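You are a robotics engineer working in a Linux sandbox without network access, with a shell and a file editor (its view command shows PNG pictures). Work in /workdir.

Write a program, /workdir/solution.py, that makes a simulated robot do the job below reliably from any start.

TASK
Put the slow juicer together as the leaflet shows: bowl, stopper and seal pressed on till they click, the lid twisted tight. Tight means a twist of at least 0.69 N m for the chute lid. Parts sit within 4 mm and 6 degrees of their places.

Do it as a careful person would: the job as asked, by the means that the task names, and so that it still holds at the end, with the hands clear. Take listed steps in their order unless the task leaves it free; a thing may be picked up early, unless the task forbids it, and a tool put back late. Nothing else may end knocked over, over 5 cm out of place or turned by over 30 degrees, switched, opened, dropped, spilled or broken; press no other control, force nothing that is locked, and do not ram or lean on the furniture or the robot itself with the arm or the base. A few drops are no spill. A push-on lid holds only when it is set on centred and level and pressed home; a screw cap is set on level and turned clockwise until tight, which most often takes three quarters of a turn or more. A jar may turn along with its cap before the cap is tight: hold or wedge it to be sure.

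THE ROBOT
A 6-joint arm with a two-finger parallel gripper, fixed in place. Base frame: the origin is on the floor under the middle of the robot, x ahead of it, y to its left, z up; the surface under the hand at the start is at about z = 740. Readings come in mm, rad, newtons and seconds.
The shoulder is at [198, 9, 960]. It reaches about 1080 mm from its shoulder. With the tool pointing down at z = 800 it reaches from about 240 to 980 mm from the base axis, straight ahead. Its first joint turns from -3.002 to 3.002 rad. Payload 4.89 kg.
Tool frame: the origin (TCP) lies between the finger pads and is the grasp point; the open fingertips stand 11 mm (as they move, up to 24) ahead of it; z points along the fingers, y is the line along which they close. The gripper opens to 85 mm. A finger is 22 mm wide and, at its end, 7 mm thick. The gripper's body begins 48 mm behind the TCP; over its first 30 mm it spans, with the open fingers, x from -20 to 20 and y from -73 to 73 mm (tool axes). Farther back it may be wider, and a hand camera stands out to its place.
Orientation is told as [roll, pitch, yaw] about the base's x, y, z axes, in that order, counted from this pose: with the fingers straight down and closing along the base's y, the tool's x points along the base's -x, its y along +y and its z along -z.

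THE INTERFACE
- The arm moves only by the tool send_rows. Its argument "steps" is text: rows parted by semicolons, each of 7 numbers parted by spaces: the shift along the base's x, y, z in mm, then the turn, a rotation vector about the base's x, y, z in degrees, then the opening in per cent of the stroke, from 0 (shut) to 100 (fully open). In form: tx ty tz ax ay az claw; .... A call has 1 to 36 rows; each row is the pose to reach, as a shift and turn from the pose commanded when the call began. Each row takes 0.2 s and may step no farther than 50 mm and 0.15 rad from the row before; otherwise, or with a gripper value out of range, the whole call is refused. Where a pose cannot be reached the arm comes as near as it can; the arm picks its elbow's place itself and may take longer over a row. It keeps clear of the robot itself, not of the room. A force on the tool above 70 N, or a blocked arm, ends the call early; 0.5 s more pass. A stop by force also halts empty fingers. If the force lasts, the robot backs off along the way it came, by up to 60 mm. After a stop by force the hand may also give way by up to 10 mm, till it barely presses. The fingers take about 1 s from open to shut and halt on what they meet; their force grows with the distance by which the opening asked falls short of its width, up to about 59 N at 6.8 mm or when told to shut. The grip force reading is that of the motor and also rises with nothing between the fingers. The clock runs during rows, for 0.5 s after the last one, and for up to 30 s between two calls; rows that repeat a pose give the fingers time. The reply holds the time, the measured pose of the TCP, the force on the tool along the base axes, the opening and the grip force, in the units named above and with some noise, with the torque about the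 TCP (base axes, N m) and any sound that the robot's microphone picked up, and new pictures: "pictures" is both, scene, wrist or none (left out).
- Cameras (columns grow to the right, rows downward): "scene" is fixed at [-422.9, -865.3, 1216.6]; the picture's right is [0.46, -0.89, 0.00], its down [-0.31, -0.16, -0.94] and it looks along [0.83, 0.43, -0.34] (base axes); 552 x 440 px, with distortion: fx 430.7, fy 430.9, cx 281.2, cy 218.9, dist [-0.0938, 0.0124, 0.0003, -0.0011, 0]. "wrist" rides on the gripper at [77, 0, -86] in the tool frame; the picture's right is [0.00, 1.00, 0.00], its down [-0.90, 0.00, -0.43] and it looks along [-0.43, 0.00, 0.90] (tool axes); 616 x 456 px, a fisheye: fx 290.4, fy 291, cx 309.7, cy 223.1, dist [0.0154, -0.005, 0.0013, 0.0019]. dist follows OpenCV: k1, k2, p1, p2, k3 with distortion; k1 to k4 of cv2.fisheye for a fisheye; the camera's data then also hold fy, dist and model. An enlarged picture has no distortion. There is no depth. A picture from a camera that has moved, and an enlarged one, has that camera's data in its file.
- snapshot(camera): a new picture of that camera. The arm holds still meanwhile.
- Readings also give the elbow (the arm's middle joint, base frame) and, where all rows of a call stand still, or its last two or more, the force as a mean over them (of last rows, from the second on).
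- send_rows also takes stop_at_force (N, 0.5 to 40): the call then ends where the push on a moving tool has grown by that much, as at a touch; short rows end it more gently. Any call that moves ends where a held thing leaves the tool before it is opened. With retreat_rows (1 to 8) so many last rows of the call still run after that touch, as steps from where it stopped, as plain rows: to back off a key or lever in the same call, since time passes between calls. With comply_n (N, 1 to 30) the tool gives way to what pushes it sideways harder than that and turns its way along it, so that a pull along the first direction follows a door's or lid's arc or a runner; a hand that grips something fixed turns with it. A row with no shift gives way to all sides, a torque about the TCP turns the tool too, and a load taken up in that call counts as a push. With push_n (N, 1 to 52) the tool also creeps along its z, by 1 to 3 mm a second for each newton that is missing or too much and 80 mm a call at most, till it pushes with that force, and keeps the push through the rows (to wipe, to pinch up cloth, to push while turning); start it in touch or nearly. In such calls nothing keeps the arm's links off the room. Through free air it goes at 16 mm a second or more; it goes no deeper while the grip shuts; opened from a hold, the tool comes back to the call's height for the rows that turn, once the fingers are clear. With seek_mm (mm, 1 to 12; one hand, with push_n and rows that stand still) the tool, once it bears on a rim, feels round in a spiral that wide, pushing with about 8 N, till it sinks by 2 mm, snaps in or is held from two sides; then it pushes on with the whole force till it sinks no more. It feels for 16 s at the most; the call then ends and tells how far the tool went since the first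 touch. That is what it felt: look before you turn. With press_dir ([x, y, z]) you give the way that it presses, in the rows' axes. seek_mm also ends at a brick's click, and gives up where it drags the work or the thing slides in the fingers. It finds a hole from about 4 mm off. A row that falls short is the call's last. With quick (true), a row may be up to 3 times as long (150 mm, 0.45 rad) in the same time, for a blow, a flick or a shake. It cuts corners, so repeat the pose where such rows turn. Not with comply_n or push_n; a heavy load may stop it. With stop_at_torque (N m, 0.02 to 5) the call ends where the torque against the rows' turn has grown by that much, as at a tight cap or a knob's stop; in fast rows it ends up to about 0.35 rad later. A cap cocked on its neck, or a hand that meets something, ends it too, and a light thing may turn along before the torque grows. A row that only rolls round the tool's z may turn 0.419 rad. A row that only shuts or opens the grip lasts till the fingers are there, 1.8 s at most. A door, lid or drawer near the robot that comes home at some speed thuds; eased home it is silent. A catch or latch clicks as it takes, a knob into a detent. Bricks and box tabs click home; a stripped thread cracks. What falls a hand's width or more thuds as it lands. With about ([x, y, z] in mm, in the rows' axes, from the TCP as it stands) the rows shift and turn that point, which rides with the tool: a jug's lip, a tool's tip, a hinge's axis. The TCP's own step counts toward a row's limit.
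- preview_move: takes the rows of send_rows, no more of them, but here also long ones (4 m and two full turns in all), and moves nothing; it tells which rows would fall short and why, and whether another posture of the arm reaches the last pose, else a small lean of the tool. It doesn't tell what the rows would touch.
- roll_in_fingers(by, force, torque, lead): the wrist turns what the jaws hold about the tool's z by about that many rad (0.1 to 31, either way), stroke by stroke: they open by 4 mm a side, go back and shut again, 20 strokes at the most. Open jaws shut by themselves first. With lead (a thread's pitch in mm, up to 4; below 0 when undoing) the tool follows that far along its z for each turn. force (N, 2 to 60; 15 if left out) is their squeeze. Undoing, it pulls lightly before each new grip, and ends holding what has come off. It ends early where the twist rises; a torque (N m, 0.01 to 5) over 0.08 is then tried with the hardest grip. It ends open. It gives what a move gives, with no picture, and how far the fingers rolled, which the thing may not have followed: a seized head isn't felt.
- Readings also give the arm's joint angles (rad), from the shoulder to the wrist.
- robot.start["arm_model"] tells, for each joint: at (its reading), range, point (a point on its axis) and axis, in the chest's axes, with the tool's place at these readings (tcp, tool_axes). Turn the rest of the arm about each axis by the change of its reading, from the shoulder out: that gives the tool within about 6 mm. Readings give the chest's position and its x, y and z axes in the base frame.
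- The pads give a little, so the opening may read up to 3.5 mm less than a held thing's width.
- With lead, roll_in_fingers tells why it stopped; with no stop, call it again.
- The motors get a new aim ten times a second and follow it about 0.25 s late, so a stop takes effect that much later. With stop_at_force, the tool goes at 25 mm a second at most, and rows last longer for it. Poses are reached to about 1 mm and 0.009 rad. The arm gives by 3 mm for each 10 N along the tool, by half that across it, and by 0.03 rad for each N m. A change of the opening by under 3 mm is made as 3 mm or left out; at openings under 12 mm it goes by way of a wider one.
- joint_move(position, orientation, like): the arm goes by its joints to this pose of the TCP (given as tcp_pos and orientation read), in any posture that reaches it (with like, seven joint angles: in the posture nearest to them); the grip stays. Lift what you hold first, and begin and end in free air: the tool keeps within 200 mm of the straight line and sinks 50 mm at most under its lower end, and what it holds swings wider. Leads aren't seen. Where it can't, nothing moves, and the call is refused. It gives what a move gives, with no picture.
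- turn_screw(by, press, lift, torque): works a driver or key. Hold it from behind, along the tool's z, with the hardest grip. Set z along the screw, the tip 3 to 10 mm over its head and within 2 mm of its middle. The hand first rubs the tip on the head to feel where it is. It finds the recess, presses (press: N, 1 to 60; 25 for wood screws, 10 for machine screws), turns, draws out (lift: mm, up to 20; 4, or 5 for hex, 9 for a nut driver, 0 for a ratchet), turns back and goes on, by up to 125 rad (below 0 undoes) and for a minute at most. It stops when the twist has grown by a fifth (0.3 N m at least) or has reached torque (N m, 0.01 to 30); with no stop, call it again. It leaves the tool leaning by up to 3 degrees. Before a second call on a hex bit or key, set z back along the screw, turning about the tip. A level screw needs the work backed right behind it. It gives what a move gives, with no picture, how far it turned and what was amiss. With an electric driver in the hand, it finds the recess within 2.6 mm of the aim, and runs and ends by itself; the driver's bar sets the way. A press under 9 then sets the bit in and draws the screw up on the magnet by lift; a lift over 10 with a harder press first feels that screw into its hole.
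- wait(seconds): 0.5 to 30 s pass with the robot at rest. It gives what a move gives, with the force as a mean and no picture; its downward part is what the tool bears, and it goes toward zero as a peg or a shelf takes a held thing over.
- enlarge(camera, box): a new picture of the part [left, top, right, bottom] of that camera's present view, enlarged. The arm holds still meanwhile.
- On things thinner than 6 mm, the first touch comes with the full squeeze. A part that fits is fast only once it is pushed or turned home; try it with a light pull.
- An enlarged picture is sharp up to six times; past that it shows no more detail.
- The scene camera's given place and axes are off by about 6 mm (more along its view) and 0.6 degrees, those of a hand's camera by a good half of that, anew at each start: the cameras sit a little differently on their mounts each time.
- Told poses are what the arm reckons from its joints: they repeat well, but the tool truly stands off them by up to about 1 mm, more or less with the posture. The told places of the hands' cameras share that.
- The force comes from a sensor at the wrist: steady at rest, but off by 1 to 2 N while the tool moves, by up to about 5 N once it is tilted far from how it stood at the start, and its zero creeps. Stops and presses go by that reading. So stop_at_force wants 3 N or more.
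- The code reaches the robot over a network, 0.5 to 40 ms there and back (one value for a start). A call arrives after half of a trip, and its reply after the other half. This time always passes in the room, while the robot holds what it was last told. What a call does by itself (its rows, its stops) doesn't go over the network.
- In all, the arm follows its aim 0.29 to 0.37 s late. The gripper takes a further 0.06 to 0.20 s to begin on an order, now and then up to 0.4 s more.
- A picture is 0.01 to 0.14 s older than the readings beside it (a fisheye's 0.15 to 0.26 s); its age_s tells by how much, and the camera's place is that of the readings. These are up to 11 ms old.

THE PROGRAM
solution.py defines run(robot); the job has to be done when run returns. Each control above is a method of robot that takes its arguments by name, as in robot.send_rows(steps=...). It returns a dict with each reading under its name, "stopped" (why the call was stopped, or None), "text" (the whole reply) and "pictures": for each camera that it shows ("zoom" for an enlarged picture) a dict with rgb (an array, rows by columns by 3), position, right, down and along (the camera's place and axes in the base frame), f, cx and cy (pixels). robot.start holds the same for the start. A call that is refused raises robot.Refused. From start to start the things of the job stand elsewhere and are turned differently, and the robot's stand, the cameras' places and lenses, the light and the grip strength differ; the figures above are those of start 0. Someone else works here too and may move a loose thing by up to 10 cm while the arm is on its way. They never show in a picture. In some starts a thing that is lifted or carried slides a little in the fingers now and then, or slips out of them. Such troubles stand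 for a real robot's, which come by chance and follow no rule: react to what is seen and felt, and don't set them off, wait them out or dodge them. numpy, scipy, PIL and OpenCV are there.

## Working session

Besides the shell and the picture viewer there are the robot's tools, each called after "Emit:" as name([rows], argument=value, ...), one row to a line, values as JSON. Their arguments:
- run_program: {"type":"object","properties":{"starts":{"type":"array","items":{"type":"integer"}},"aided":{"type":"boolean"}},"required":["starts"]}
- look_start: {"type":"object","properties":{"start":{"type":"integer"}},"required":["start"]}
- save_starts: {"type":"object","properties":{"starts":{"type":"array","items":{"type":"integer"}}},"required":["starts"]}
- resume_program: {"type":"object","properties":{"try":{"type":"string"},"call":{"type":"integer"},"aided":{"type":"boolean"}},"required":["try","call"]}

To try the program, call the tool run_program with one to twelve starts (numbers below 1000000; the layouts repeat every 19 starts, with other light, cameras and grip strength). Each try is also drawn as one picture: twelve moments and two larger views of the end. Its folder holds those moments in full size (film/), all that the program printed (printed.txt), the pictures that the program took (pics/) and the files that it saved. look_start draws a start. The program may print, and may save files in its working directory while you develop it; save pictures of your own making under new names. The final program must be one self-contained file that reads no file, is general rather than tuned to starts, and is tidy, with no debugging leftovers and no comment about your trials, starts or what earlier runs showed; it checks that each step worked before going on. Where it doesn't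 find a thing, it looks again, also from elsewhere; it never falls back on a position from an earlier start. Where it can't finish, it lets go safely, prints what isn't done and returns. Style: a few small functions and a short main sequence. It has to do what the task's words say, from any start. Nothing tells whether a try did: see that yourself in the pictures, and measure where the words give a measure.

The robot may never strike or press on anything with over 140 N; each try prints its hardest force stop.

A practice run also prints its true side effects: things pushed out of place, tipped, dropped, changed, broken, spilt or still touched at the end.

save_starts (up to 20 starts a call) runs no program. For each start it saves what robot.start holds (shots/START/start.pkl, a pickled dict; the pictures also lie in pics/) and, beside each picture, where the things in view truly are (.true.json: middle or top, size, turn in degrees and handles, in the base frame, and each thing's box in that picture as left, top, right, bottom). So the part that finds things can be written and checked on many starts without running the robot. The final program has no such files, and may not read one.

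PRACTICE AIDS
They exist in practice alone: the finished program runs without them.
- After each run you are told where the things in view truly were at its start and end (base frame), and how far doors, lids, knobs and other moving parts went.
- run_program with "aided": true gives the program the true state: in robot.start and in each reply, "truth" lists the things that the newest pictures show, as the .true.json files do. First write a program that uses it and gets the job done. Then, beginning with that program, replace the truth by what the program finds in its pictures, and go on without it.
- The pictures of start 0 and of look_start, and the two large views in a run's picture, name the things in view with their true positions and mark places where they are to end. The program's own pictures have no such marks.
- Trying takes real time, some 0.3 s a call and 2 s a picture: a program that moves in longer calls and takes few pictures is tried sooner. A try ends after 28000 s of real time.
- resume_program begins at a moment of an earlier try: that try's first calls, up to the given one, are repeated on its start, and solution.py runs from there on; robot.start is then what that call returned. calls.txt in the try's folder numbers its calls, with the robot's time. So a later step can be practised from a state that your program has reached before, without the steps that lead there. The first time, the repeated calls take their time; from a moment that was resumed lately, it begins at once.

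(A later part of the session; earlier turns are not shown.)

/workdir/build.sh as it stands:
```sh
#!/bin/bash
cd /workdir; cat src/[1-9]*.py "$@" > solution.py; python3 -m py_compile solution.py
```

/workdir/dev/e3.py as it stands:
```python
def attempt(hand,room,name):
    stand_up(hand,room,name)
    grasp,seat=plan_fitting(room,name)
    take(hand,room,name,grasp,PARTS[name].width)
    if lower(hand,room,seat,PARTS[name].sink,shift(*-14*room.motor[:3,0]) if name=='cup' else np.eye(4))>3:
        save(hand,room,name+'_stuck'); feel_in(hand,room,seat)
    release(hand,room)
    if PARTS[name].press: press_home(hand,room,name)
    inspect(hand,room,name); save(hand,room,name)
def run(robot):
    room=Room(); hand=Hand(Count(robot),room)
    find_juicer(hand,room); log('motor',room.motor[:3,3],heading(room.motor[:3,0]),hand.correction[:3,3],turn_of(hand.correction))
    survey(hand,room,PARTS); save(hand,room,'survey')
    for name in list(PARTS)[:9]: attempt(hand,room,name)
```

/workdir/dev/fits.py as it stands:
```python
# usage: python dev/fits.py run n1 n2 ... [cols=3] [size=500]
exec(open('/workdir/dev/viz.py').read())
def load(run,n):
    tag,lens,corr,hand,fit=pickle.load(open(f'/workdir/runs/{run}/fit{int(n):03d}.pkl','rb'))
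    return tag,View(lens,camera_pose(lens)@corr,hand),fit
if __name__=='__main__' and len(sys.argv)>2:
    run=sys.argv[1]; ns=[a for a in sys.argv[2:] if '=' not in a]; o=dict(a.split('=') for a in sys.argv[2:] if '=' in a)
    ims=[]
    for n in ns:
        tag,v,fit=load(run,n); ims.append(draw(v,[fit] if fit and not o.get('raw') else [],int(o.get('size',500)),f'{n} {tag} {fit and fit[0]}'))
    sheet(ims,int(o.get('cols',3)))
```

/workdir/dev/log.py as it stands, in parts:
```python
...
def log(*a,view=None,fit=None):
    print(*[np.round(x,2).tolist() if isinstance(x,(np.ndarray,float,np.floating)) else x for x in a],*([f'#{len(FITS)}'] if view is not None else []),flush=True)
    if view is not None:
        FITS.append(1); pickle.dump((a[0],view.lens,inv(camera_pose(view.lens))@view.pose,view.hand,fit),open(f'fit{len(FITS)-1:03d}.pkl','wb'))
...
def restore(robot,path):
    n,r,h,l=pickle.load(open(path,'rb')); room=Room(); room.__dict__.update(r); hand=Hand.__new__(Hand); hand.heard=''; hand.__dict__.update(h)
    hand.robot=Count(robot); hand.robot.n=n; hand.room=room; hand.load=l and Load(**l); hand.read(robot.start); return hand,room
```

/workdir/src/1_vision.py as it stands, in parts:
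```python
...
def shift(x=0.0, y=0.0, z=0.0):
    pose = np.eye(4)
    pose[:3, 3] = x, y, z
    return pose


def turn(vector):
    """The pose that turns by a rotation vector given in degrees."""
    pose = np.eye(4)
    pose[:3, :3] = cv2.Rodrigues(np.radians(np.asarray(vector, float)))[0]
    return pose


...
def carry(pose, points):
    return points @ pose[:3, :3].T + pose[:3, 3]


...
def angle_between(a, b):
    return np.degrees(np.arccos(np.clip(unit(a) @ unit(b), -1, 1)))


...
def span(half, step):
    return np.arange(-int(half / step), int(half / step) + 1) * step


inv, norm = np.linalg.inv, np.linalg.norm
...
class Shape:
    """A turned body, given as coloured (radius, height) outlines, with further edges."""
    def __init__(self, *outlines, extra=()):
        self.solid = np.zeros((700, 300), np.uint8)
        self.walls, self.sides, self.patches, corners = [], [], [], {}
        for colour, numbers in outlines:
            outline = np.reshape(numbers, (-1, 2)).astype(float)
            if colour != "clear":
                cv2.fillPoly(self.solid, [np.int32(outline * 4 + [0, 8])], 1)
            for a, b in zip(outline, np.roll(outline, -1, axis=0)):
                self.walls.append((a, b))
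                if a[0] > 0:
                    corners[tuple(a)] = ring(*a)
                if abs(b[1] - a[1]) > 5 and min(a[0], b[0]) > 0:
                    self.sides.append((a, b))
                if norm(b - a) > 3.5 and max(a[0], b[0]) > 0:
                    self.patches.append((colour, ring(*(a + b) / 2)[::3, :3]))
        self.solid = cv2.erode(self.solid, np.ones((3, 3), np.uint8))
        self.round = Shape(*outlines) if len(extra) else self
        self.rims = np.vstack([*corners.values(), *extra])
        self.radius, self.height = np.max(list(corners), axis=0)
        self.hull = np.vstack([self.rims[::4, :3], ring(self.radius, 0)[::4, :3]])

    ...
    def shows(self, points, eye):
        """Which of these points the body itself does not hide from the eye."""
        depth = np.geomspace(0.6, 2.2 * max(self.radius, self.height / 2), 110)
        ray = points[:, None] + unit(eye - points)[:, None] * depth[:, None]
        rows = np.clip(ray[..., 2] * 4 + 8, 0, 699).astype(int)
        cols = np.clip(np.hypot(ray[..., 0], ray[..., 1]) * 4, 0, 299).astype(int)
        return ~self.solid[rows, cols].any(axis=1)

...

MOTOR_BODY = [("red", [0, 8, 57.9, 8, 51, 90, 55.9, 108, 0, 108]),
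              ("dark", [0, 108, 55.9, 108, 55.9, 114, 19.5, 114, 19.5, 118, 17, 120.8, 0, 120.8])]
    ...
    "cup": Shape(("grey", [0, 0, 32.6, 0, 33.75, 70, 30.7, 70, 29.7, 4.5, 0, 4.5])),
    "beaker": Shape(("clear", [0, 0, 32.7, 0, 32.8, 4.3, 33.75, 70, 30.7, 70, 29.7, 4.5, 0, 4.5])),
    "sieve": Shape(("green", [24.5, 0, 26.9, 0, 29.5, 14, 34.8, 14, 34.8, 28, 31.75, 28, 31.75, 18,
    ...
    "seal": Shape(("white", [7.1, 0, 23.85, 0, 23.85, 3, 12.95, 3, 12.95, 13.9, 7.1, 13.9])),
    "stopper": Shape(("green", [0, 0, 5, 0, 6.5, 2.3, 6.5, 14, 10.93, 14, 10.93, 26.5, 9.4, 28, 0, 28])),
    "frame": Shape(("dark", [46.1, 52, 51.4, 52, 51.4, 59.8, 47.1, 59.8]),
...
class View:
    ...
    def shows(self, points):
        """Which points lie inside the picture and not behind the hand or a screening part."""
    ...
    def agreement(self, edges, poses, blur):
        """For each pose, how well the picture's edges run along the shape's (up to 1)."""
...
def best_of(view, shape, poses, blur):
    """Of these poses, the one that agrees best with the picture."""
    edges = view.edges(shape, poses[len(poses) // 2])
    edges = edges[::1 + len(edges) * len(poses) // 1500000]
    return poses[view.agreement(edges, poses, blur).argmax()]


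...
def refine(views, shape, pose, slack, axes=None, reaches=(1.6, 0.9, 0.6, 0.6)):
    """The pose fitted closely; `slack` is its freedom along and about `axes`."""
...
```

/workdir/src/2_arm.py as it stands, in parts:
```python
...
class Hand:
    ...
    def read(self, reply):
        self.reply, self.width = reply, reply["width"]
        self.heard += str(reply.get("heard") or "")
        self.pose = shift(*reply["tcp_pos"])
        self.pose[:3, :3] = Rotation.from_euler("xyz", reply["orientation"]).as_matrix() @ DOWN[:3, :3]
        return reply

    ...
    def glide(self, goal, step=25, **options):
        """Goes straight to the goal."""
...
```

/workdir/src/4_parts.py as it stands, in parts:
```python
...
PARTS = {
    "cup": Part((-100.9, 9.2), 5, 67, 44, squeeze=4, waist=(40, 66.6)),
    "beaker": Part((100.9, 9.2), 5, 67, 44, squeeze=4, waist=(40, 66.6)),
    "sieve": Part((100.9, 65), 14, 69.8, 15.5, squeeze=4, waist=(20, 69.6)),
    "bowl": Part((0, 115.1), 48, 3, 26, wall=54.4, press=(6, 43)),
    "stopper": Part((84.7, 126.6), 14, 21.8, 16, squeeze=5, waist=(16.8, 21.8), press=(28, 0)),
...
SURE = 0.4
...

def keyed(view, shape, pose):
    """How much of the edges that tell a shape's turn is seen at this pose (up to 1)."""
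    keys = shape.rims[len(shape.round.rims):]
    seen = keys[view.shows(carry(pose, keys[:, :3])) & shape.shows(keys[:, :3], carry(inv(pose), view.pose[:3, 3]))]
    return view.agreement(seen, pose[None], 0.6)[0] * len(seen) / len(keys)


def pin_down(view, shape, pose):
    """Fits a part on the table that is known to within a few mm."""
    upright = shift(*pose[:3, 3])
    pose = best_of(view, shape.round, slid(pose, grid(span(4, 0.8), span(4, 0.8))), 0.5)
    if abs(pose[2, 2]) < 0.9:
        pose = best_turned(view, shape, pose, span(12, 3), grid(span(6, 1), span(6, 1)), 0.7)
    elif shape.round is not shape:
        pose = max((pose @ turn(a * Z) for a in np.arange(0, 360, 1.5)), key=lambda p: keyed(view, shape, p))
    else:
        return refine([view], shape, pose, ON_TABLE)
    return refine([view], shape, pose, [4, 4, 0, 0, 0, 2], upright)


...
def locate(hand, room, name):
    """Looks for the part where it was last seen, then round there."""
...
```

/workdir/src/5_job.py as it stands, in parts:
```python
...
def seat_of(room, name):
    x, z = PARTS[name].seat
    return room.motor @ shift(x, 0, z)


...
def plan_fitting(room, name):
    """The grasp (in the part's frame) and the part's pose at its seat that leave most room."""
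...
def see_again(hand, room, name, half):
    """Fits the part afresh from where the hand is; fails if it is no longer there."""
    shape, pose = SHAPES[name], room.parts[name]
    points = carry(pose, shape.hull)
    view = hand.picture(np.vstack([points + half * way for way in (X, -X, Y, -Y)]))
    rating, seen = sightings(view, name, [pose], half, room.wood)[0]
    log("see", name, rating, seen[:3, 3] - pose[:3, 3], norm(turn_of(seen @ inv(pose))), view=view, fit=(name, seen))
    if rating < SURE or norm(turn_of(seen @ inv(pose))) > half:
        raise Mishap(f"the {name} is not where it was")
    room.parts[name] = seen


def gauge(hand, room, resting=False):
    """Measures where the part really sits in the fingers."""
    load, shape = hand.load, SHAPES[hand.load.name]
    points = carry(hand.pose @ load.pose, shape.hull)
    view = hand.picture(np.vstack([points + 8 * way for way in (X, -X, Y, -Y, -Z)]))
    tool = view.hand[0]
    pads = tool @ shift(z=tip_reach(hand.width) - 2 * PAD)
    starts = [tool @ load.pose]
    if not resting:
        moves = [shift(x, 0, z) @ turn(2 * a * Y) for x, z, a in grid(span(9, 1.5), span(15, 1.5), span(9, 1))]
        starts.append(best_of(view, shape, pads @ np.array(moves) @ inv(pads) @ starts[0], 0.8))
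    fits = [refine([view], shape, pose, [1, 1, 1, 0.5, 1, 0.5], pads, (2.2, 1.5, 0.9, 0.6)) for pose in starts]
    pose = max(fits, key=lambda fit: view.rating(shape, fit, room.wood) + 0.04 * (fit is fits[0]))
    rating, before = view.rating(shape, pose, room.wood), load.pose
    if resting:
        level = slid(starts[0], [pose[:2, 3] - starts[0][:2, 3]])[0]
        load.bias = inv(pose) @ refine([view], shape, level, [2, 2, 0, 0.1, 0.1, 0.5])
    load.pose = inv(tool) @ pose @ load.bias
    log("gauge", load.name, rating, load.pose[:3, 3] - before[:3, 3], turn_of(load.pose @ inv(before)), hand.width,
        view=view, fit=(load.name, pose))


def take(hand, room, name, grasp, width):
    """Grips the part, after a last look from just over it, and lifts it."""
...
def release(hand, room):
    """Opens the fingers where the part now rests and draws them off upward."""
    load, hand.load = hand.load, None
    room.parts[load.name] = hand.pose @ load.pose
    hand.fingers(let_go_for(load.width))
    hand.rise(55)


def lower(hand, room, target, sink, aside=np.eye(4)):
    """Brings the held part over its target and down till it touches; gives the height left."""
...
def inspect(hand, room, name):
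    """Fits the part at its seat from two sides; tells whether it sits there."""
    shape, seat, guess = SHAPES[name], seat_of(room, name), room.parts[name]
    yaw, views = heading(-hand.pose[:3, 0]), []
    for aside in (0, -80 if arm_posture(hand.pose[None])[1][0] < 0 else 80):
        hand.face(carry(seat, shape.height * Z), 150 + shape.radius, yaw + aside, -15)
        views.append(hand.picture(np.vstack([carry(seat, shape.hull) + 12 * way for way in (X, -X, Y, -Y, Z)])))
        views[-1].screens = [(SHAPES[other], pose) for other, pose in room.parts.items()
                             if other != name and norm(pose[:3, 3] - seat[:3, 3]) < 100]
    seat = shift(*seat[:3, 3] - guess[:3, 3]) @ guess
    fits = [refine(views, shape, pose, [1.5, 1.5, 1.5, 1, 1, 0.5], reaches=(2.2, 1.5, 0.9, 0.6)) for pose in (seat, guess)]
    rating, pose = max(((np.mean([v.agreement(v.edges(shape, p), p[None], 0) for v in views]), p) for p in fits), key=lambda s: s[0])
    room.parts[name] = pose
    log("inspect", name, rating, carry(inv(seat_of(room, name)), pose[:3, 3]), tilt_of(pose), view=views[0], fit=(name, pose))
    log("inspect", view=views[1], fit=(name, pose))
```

Emit:
run_program(starts=[2])

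```text
start 2: the program crashed; ended at 316 s after 165 calls; force stops 0; side effects: none; picture: runs/025_start2/film.png
truly, at the start (base frame, mm): juice beaker middle [171.0, -641.0, 775.0], turned 93.0 degrees; pulp cup middle [539.0, -252.0, 775.0], turned -158.0 degrees; froth sieve middle [266.0, -562.0, 754.0], turned -54.0 degrees; wiper frame middle [268.0, -738.0, 770.0], turned -13.0 degrees; strainer basket middle [437.0, -795.0, 776.0], turned -38.0 degrees; auger middle [476.0, -358.0, 770.0], turned -97.0 degrees; hopper middle [659.0, -614.0, 762.0], turned 95.0 degrees; pusher middle [580.0, -710.0, 785.0], turned 63.0 degrees; juicer bowl middle [703.0, -339.0, 766.0], turned -59.0 degrees; spout stopper middle [317.0, -442.0, 754.0], turned 47.0 degrees; shaft seal middle [393.0, -411.0, 747.0], turned -3.0 degrees; chute lid middle [891.0, -522.0, 789.0], turned -10.0 degrees; juicer motor middle [502.0, -544.0, 821.0], turned -135.0 degrees
truly, at the end (base frame, mm): juice beaker middle [431.0, -616.0, 784.0], turned -147.0 degrees; pulp cup middle [573.0, -474.0, 784.0], turned 111.0 degrees; froth sieve middle [430.0, -616.0, 819.0], turned -72.0 degrees; wiper frame middle [268.0, -738.0, 770.0], turned -13.0 degrees; strainer basket middle [437.0, -795.0, 776.0], turned -38.0 degrees; auger middle [476.0, -358.0, 770.0], turned -97.0 degrees; hopper middle [659.0, -614.0, 762.0], turned 95.0 degrees; pusher middle [580.0, -710.0, 785.0], turned 63.0 degrees; spout stopper middle [316.0, -444.0, 751.0], turned 16.0 degrees; shaft seal middle [393.0, -411.0, 747.0], turned -3.0 degrees; chute lid middle [891.0, -522.0, 789.0], turned -10.0 degrees; juicer motor middle [502.0, -544.0, 821.0], turned -135.0 degrees
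0.04]
see bowl 0.71 [-0.36, 0.41, 0.0] 0.21 #18
see bowl 0.6 [-0.2, 0.27, 0.0] 0.07 #19
grip bowl 4.1 52.6 [-0.2, -0.2, 0.6]
gauge bowl 0.61 [0.03, -0.71, 0.0] [0.04, 0.12, 0.34] 4.1 #20
gauge bowl 0.52 [0.41, -0.34, 8.94] [0.44, -0.19, 0.25] 3.2 #21
lowered [0.06, -0.7, 11.85] [0.0, -0.4, -1.8] True
== checkpoint bowl_stuck call 117 t 228.8
   ! 118 send_rows 236.4 stopped in row 3: it sank and bears again, or is held from two sides; the commanded pose is now the measured one {'the tool went since the first touch': [-2.5, 1.5, -9.6]}
felt [0.31, 1.74, 6.41] [0.1, 0.0, -0.7] [0.02, 0.0, -0.02]
push 12 -4.05 [-0.5, 2.4, 12.2] [0.14, 0.1, 0.06] 43.2
push 20 -4.15 [-1.3, 4.0, 20.3] [0.22, 0.18, 0.11] 43.5
push 28 -4.65 [-0.9, 3.0, 27.9] [0.3, 0.28, 0.11] 44.0
   ! 128 send_rows 255.5 None {'heard': 'snap'}
push 36 -5.85 [-10.3, 8.1, 35.0] [0.61, -0.96, 0.13] 43.5
inspect bowl 0.44 [-0.09, 0.35, -0.03] 5.83 #22
inspect #23
== checkpoint bowl call 134 t 265.0
turning stopper 3.02 [50.0, -0.03, -90.04] [-38.64, -10.35, -75.0] 180.0 90.0
see stopper 0.72 [0.58, 1.32, 0.0] 0.0 #24
see stopper 0.79 [-0.27, 0.06, 0.0] 0.0 #25
grip stopper 20.7 21.3 [2.9, -0.1, -2.3]
gauge stopper 0.57 [-0.16, -0.02, -0.19] [0.0, 0.0, 0.0] 20.7 #26
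gauge stopper 0.61 [-0.05, 0.0, 0.09] [0.05, -0.0, 0.06] 20.7 #27
lowered [0.54, -0.61, 0.39] [-1.1, -0.1, 0.8] True
locate stopper 0.56 [315.85, -444.35, 750.93] 90.0 #28
turning stopper 2.3 [43.49, 11.54, -75.14] [-43.47, -11.65, -75.0] 90.0 0.0
see stopper 0.51 [-0.12, 0.15, 0.0] 0.09 #29
see stopper 0.39 [0.07, 0.08, 0.0] 0.13 #30
Traceback (most recent call last):
  File "solution.py", line 1073, in run
    for name in list(PARTS)[:9]: attempt(hand,room,name)
                                 ~~~~~~~^^^^^^^^^^^^^^^^
  File "solution.py", line 1061, in attempt
    stand_up(hand,room,name)
    ~~~~~~~~^^^^^^^^^^^^^^^^
  File "solution.py", line 995, in stand_up
    take(hand, room, name, grasp, PARTS[name].waist[1])
    ~~~~^^^^^^^^^^^^^^^^^^^^^^^^^^^^^^^^^^^^^^^^^^^^^^^
  File "solution.py", line 957, in take
    see_again(hand, room, name, 5)
    ~~~~~~~~~^^^^^^^^^^^^^^^^^^^^^
  File "solution.py", line 923, in see_again
    raise Mishap(f"the {name} is not where it was")
<run_path>.Mishap: the stopper is not where it was
```

```bash
cd /workdir && grep -vE '^(see|survey|plan|inspect #|grip)' runs/025_start2/printed.txt | cut -c1-140 | head -64
```

```text
motor [501.71, -545.03, 740.0] -135.04 [0.47, 0.66, -1.5] [0.02, 0.24, -0.06]
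== checkpoint survey call 28 t 79.8
gauge cup 0.65 [-0.02, 0.4, 0.0] [-0.0, -0.04, 0.0] 67.2 #2
gauge cup 0.77 [0.03, -0.05, -0.1] [0.05, -0.01, -0.0] 67.2 #3
lowered [-0.65, -0.28, -0.3] [0.7, -0.9, 0.5] True
inspect cup 0.71 [0.3, 0.77, -0.46] 0.26 #4
== checkpoint cup call 52 t 119.5
gauge beaker 0.65 [0.04, 0.12, -0.0] [0.14, -0.09, 0.0] 66.5 #8
gauge beaker 0.64 [0.08, -0.0, -0.07] [0.0, 0.03, 0.0] 66.5 #9
lowered [-0.1, -0.64, -0.03] [0.3, -0.5, 0.5] True
inspect beaker 0.67 [-0.3, 0.43, -0.24] 0.18 #10
== checkpoint beaker call 77 t 162.2
gauge sieve 0.78 [0.28, -0.07, 0.0] [0.08, 0.2, -0.01] 70.0 #14
gauge sieve 0.76 [0.05, 0.02, -0.07] [-0.0, -0.02, -0.0] 69.5 #15
lowered [-0.2, -0.65, -0.03] [0.3, -1.5, 0.3] True
inspect sieve 0.8 [0.43, -0.29, -0.39] 0.63 #16
== checkpoint sieve call 99 t 195.1
gauge bowl 0.61 [0.03, -0.71, 0.0] [0.04, 0.12, 0.34] 4.1 #20
gauge bowl 0.52 [0.41, -0.34, 8.94] [0.44, -0.19, 0.25] 3.2 #21
lowered [0.06, -0.7, 11.85] [0.0, -0.4, -1.8] True
== checkpoint bowl_stuck call 117 t 228.8
   ! 118 send_rows 236.4 stopped in row 3: it sank and bears again, or is held from two sides; the commanded pose is now the measured one {'
felt [0.31, 1.74, 6.41] [0.1, 0.0, -0.7] [0.02, 0.0, -0.02]
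push 12 -4.05 [-0.5, 2.4, 12.2] [0.14, 0.1, 0.06] 43.2
push 20 -4.15 [-1.3, 4.0, 20.3] [0.22, 0.18, 0.11] 43.5
push 28 -4.65 [-0.9, 3.0, 27.9] [0.3, 0.28, 0.11] 44.0
   ! 128 send_rows 255.5 None {'heard': 'snap'}
push 36 -5.85 [-10.3, 8.1, 35.0] [0.61, -0.96, 0.13] 43.5
inspect bowl 0.44 [-0.09, 0.35, -0.03] 5.83 #22
== checkpoint bowl call 134 t 265.0
turning stopper 3.02 [50.0, -0.03, -90.04] [-38.64, -10.35, -75.0] 180.0 90.0
gauge stopper 0.57 [-0.16, -0.02, -0.19] [0.0, 0.0, 0.0] 20.7 #26
gauge stopper 0.61 [-0.05, 0.0, 0.09] [0.05, -0.0, 0.06] 20.7 #27
lowered [0.54, -0.61, 0.39] [-1.1, -0.1, 0.8] True
locate stopper 0.56 [315.85, -444.35, 750.93] 90.0 #28
turning stopper 2.3 [43.49, 11.54, -75.14] [-43.47, -11.65, -75.0] 90.0 0.0
Traceback (most recent call last):
  File "solution.py", line 1073, in run
    for name in list(PARTS)[:9]: attempt(hand,room,name)
                                 ~~~~~~~^^^^^^^^^^^^^^^^
  File "solution.py", line 1061, in attempt
    stand_up(hand,room,name)
    ~~~~~~~~^^^^^^^^^^^^^^^^
  File "solution.py", line 995, in stand_up
    take(hand, room, name, grasp, PARTS[name].waist[1])
    ~~~~^^^^^^^^^^^^^^^^^^^^^^^^^^^^^^^^^^^^^^^^^^^^^^^
  File "solution.py", line 957, in take
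    see_again(hand, room, name, 5)
    ~~~~~~~~~^^^^^^^^^^^^^^^^^^^^^
  File "solution.py", line 923, in see_again
    raise Mishap(f"the {name} is not where it was")
<run_path>.Mishap: the stopper is not where it was
```

```bash
cd /workdir && python dev/fits.py 025_start2 20 21 22 23 29 30 size=560 cols=3; sed -n 100,135p runs/025_start2/calls.txt | tr '\n' ';'
```

```text
100 200.8 s send_rows;101 200.8 s enlarge;102 202.5 s send_rows;103 203.6 s send_rows;104 204.6 s send_rows;105 207.7 s send_rows;106 207.7 s enlarge;107 209.0 s send_rows;108 210.0 s send_rows;109 211.1 s send_rows;110 213.1 s send_rows;111 213.1 s enlarge;112 215.5 s send_rows;113 222.6 s send_rows;114 222.7 s enlarge;115 224.1 s send_rows;116 227.9 s send_rows;117 228.8 s send_rows;118 236.4 s send_rows;119 237.8 s send_rows;120 239.8 s send_rows;121 241.4 s send_rows;122 243.7 s send_rows;123 245.3 s send_rows;124 247.6 s send_rows;125 249.4 s send_rows;126 251.2 s send_rows;127 253.0 s send_rows;128 255.5 s send_rows;129 257.7 s send_rows;130 259.4 s send_rows;131 259.5 s enlarge;132 263.9 s send_rows;133 263.9 s enlarge;134 265.0 s send_rows;135 272.1 s send_rows;
```

View /workdir/pics/g.png

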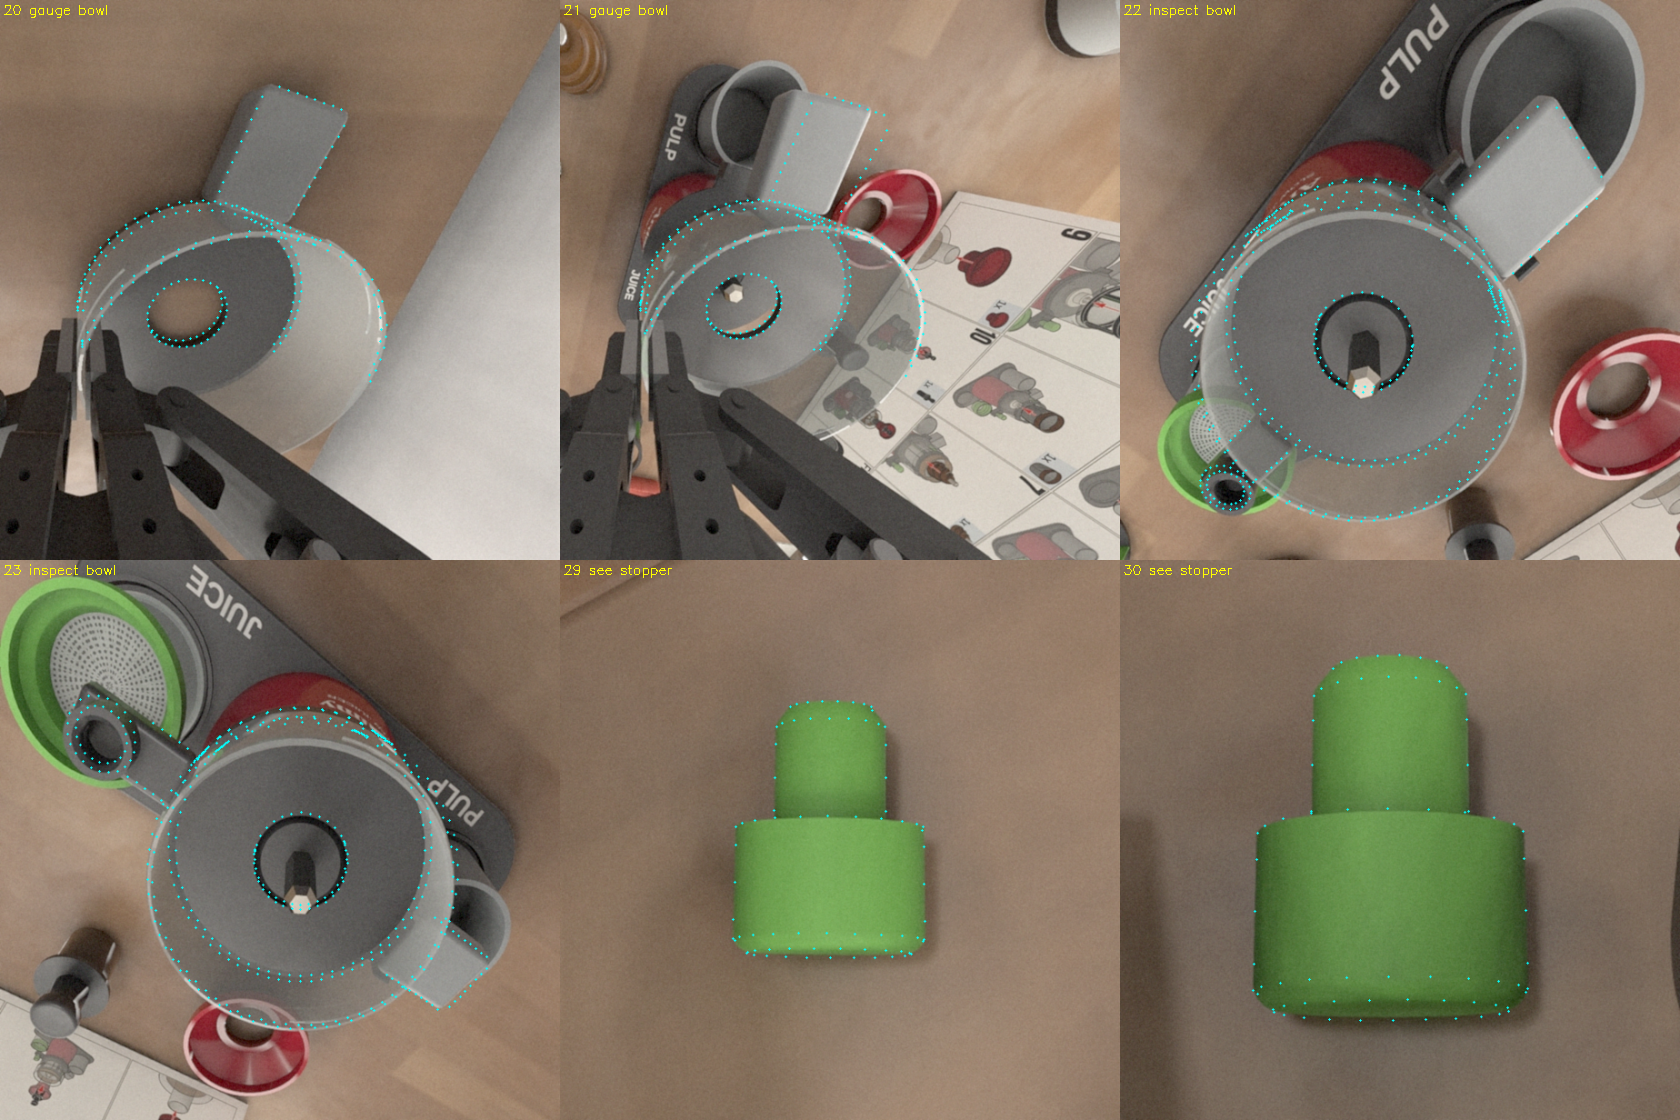

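```bash
cd /workdir && python - <<'EOF'
p='/workdir/src/1_vision.py'; s=open(p).read()
s=s.replace('''            for a, b in zip(outline, np.roll(outline, -1, axis=0)):
                self.walls.append((a, b))
                if a[0] > 0:
''','''            for before, a, b in zip(np.roll(outline, 1, axis=0), outline, np.roll(outline, -1, axis=0)):
                self.walls.append((a, b))
                if a[0] > 0 and angle_between(a - before, b - a) > 35:
''')
s=s.replace('self.radius, self.height = np.max(list(corners), axis=0)','self.radius, self.height = np.max(self.walls, axis=(0, 1))')
s=s.replace('''Shape(("clear", [0, 0, 32.7, 0, 32.8, 4.3, 33.75, 70, 30.7, 70, 29.7, 4.5, 0, 4.5]))''','''Shape(("clear", [0, 0, 32.7, 0, 32.8, 4.4, 0, 4.4]),
                    ("clear", [29.7, 4.4, 32.8, 4.4, 33.75, 70, 30.7, 70]))''')
s=s.replace('10.93, 26.5, 9.4, 28, 0, 28','10.93, 26.5, 10.5, 27.6, 0, 28')
s=s.replace('''[("red", [0, 8, 57.9, 8, 51, 90, 55.9, 108, 0, 108]),''','''[("red", [0, 8, 57.9, 8, 51, 90, 55.9, 108, 0, 108]),''')
open(p,'w').write(s)

p='/workdir/src/4_parts.py'; s=open(p).read()
s=s.replace('''def keyed(view, shape, pose):
    """How much of the edges that tell a shape's turn is seen at this pose (up to 1)."""
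    keys = shape.rims[len(shape.round.rims):]
    seen = keys[view.shows(carry(pose, keys[:, :3])) & shape.shows(keys[:, :3], carry(inv(pose), view.pose[:3, 3]))]
    return view.agreement(seen, pose[None], 0.6)[0] * len(seen) / len(keys)
''','''def best_spin(view, shape, pose, half):
    """The pose turned about its own axis till the edges that tell its turn fit best."""
    keys = shape.rims[len(shape.round.rims):]

    def support(pose):
        eye = carry(inv(pose), view.pose[:3, 3])
        seen = keys[view.shows(carry(pose, keys[:, :3])) & shape.shows(keys[:, :3], eye)]
        return view.agreement(seen, pose[None], 0.6)[0] * len(seen)
    return max((pose @ turn(a * Z) for a in span(half, 1.25)), key=support) if len(keys) else pose
''')
s=s.replace('''max((pose @ turn(a * Z) for a in np.arange(0, 360, 1.5)), key=lambda p: keyed(view, shape, p))''','best_spin(view, shape, pose, 180)')
open(p,'w').write(s)

p='/workdir/src/5_job.py'; s=open(p).read()
s=s.replace('''    fits = [refine([view], shape, pose, [1, 1, 1, 0.5, 1, 0.5], pads, (2.2, 1.5, 0.9, 0.6)) for pose in starts]
''','''    slack = [1, 1, 1, 0.7, 1, 0.5]
    fits = [refine([view], shape.round, pose, slack, pads, (2.5, 1.5)) for pose in starts]
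    fits = [refine([view], shape, best_spin(view, shape, pose, 25), slack, pads, (1.2, 0.8, 0.6)) for pose in fits]
''').replace('best_of(view, shape, pads @ np.array(moves)','best_of(view, shape.round, pads @ np.array(moves)')
s=s.replace('if rating < SURE or norm(turn_of','if rating < 0.75 * SURE or norm(turn_of')
s=s.replace('''    seat = shift(*seat[:3, 3] - guess[:3, 3]) @ guess
''','')
open(p,'w').write(s)
EOF
cat > dev/e4.py <<'EOF'
def run(robot):
    hand,room=restore(robot,'/workdir/runs/025_start2/ck_sieve.pkl')
    name='bowl'
    for k,sq in enumerate((8,2.5,8,2.5,8,2.5)):
        PARTS[name].squeeze=sq
        grasp,seat=plan_fitting(room,name)
        grasp=turn((k//2)*5*Z)@grasp
        home=room.parts[name]
        try:
            take(hand,room,name,grasp,PARTS[name].width); P=hand.pose.copy()
            gauge(hand,room); hand.robot.wait(seconds=6); gauge(hand,room)
            hand.glide(shift(-60,0,100)@P@turn(-40*Z),30); hand.glide(P,30)
            lower(hand,room,home,4); release(hand,room)
        except Mishap as e:
            print('MISHAP',e)
            if hand.load: room.parts[name]=home
            hand.load=None
        locate(hand,room,name)
EOF
./build.sh dev/log.py dev/e4.py
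cat > dev/quiet.sh <<'EOF'
#!/bin/bash
# usage: quiet.sh RUN pattern-to-drop
grep -vE "^(${2:-see|survey|plan|inspect #|turning})" /workdir/runs/$1/printed.txt | cut -c1-${3:-150}
EOF
chmod +x dev/quiet.sh; sed -i 's/^    print(\*\[np.round/    (print if a[0] not in QUIET else lambda *x,**k:None)(*[np.round/; s/^FITS=\[\]/FITS=[]; QUIET=set()/' dev/log.py; echo "QUIET={'see','plan','locate','lowered'}" >> dev/e4.py; ./build.sh dev/log.py dev/e4.py
```

```text
(no output)
```

Emit:
resume_program(try="025_start2", call=99)

```text
start 2: the program ran to its end; ended at 439 s after 141 calls; force stops 0; side effects: none; picture: runs/026_start2/film.png
truly, at the start (base frame, mm): juice beaker middle [171.0, -641.0, 775.0], turned 93.0 degrees; pulp cup middle [539.0, -252.0, 775.0], turned -158.0 degrees; froth sieve middle [266.0, -562.0, 754.0], turned -54.0 degrees; wiper frame middle [268.0, -738.0, 770.0], turned -13.0 degrees; strainer basket middle [437.0, -795.0, 776.0], turned -38.0 degrees; auger middle [476.0, -358.0, 770.0], turned -97.0 degrees; hopper middle [659.0, -614.0, 762.0], turned 95.0 degrees; pusher middle [580.0, -710.0, 785.0], turned 63.0 degrees; juicer bowl middle [703.0, -339.0, 766.0], turned -59.0 degrees; spout stopper middle [317.0, -442.0, 754.0], turned 47.0 degrees; shaft seal middle [393.0, -411.0, 747.0], turned -3.0 degrees; chute lid middle [891.0, -522.0, 789.0], turned -10.0 degrees; juicer motor middle [502.0, -544.0, 821.0], turned -135.0 degrees
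truly, at the end (base frame, mm): juice beaker middle [431.0, -616.0, 784.0], turned -147.0 degrees; pulp cup middle [573.0, -474.0, 784.0], turned 111.0 degrees; froth sieve middle [430.0, -616.0, 819.0], turned -72.0 degrees; wiper frame middle [268.0, -738.0, 770.0], turned -13.0 degrees; strainer basket middle [437.0, -795.0, 776.0], turned -38.0 degrees; auger middle [476.0, -358.0, 770.0], turned -97.0 degrees; hopper middle [659.0, -614.0, 762.0], turned 95.0 degrees; pusher middle [580.0, -710.0, 785.0], turned 63.0 degrees; juicer bowl middle [672.0, -337.0, 766.0], turned -45.0 degrees; spout stopper middle [317.0, -442.0, 754.0], turned 47.0 degrees; shaft seal middle [393.0, -411.0, 747.0], turned -3.0 degrees; chute lid middle [891.0, -522.0, 789.0], turned -10.0 degrees; juicer motor middle [502.0, -544.0, 821.0], turned -135.0 degrees
grip bowl 4.1 52.0 [0.1, 0.6, -0.4]
gauge bowl 0.64 [-0.16, 0.02, -0.0] [-0.11, 0.11, 0.09] 4.1 #2
gauge bowl 0.61 [-0.01, -0.09, -0.19] [0.02, -0.05, 0.05] 4.1 #3
gauge bowl 0.58 [0.02, 0.01, -0.07] [0.05, -0.02, -0.0] 4.1 #4
   ! 113 send_rows 224.8 stopped in row 11: the held thing left the tool; the commanded pose is now the measured one {'heard': 'thud'}
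MISHAP the bowl has left the fingers
grip bowl 4.1 52.6 [0.0, 0.0, -0.7]
gauge bowl 0.59 [0.68, -0.49, 0.0] [0.02, 0.15, -0.66] 4.1 #8
gauge bowl 0.59 [-0.15, -0.1, -0.04] [0.1, -0.18, 0.17] 4.1 #9
gauge bowl 0.57 [-0.01, -0.0, 0.05] [0.08, -0.03, 0.01] 4.1 #10
gauge bowl 0.61 [0.0, 0.05, 0.18] [-0.13, 0.14, -0.1] 4.1 #11
grip bowl 3.6 52.0 [0.6, 0.0, 0.3]
gauge bowl 0.5 [1.24, -0.78, 0.0] [-0.0, 0.13, -0.08] 3.6 #15
gauge bowl 0.62 [0.66, -0.77, -0.39] [-0.66, -0.16, 0.52] 3.6 #16
gauge bowl 0.56 [-0.01, -0.0, -0.01] [0.06, -0.04, 0.08] 3.6 #17
gauge bowl 0.59 [0.07, 0.01, 0.07] [-0.07, 0.15, -0.45] 3.6 #18
grip bowl 3.6 52.1 [-0.3, -0.2, -0.1]
gauge bowl 0.57 [0.72, -0.61, 0.0] [-0.0, 0.15, -0.54] 3.6 #22
gauge bowl 0.63 [-0.12, -0.05, 0.0] [0.1, -0.16, 0.1] 3.6 #23
gauge bowl 0.64 [-0.0, -0.05, 0.02] [0.04, -0.01, 0.01] 3.6 #24
gauge bowl 0.55 [-0.07, 0.13, 0.22] [-0.08, 0.02, -0.05] 3.6 #25
grip bowl 3.2 51.2 [0.3, -1.2, -0.1]
gauge bowl 0.58 [0.46, -0.22, -0.0] [-0.02, 0.11, -0.71] 3.2 #29
gauge bowl 0.61 [-0.1, -0.0, -0.11] [0.1, -0.18, 0.33] 3.2 #30
gauge bowl 0.67 [-0.02, -0.04, -0.1] [-0.01, 0.0, 0.02] 3.2 #31
gauge bowl 0.59 [-0.25, -0.0, 5.49] [-0.09, -0.35, -0.37] 3.2 #32
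grip bowl 3.2 51.7 [0.0, -0.7, -1.0]
gauge bowl 0.6 [0.49, 0.1, 0.0] [-0.1, 0.09, -0.35] 3.2 #36
gauge bowl 0.69 [-0.11, 0.03, -0.03] [-0.01, -0.08, 0.09] 3.2 #37
gauge bowl 0.69 [-0.01, 0.01, -0.02] [-0.01, -0.01, 0.02] 3.2 #38
gauge bowl 0.63 [0.07, -0.13, -0.17] [0.01, 0.06, -0.07] 3.2 #39
```

```bash
cd /workdir
python - <<'EOF'
p='/workdir/dev/e3.py'; s=open(p).read()
s=s[:s.index('def run(')]+'''def run(robot):
    hand,room=restore(robot,'/workdir/runs/025_start2/ck_bowl.pkl'); room.parts['bowl']=seat_of(room,'bowl')
    for name in list(PARTS)[4:9]: attempt(hand,room,name)
QUIET={'see','plan','turning'}
'''
open(p,'w').write(s)
EOF
./build.sh dev/log.py dev/e3.py
```

```text
(no output)
```

Emit:
resume_program(try="025_start2", call=134)

```text
start 2: the program crashed; ended at 296 s after 13 calls; force stops 0; side effects: none; picture: runs/027_start2/film.png
truly, at the start (base frame, mm): juice beaker middle [171.0, -641.0, 775.0], turned 93.0 degrees; pulp cup middle [539.0, -252.0, 775.0], turned -158.0 degrees; froth sieve middle [266.0, -562.0, 754.0], turned -54.0 degrees; wiper frame middle [268.0, -738.0, 770.0], turned -13.0 degrees; strainer basket middle [437.0, -795.0, 776.0], turned -38.0 degrees; auger middle [476.0, -358.0, 770.0], turned -97.0 degrees; hopper middle [659.0, -614.0, 762.0], turned 95.0 degrees; pusher middle [580.0, -710.0, 785.0], turned 63.0 degrees; juicer bowl middle [703.0, -339.0, 766.0], turned -59.0 degrees; spout stopper middle [317.0, -442.0, 754.0], turned 47.0 degrees; shaft seal middle [393.0, -411.0, 747.0], turned -3.0 degrees; chute lid middle [891.0, -522.0, 789.0], turned -10.0 degrees; juicer motor middle [502.0, -544.0, 821.0], turned -135.0 degrees
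truly, at the end (base frame, mm): juice beaker middle [431.0, -616.0, 784.0], turned -147.0 degrees; pulp cup middle [573.0, -474.0, 784.0], turned 111.0 degrees; froth sieve middle [430.0, -616.0, 819.0], turned -72.0 degrees; wiper frame middle [268.0, -738.0, 770.0], turned -13.0 degrees; strainer basket middle [437.0, -795.0, 776.0], turned -38.0 degrees; auger middle [476.0, -358.0, 770.0], turned -97.0 degrees; hopper middle [659.0, -614.0, 762.0], turned 95.0 degrees; pusher middle [580.0, -710.0, 785.0], turned 63.0 degrees; spout stopper middle [320.0, -469.0, 751.0], turned 10.0 degrees; shaft seal middle [393.0, -411.0, 747.0], turned -3.0 degrees; chute lid middle [891.0, -522.0, 789.0], turned -10.0 degrees; juicer motor middle [502.0, -544.0, 821.0], turned -135.0 degrees
grip stopper 20.7 21.0 [1.8, 0.4, -1.7]
gauge stopper 0.68 [-0.14, 0.91, -0.16] [-0.0, -0.0, -0.0] 20.7 #2
   ! 147 send_rows 296.2 stopped in row 6: the held thing left the tool; the commanded pose is now the measured one {}
Traceback (most recent call last):
  File "solution.py", line 1077, in run
    for name in list(PARTS)[4:9]: attempt(hand,room,name)
                                  ~~~~~~~^^^^^^^^^^^^^^^^
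  File "solution.py", line 1067, in attempt
    stand_up(hand,room,name)
    ~~~~~~~~^^^^^^^^^^^^^^^^
  File "solution.py", line 1002, in stand_up
    take(hand, room, name, grasp, PARTS[name].waist[1])
    ~~~~^^^^^^^^^^^^^^^^^^^^^^^^^^^^^^^^^^^^^^^^^^^^^^^
  File "solution.py", line 970, in take
    hand.rise(70)
    ~~~~~~~~~^^^^
  File "solution.py", line 584, in rise
    return self.glide(shift(z=height) @ self.pose, step, **options)
           ~~~~~~~~~~^^^^^^^^^^^^^^^^^^^^^^^^^^^^^^^^^^^^^^^^^^^^^^
  File "solution.py", line 568, in glide
    arrived = self.follow([*poses, poses[-1]], **options)
  File "solution.py", line 559, in follow
    raise Mishap(f"the {self.load.name} has left the fingers")
<run_path>.Mishap: the stopper has left the fingers
```

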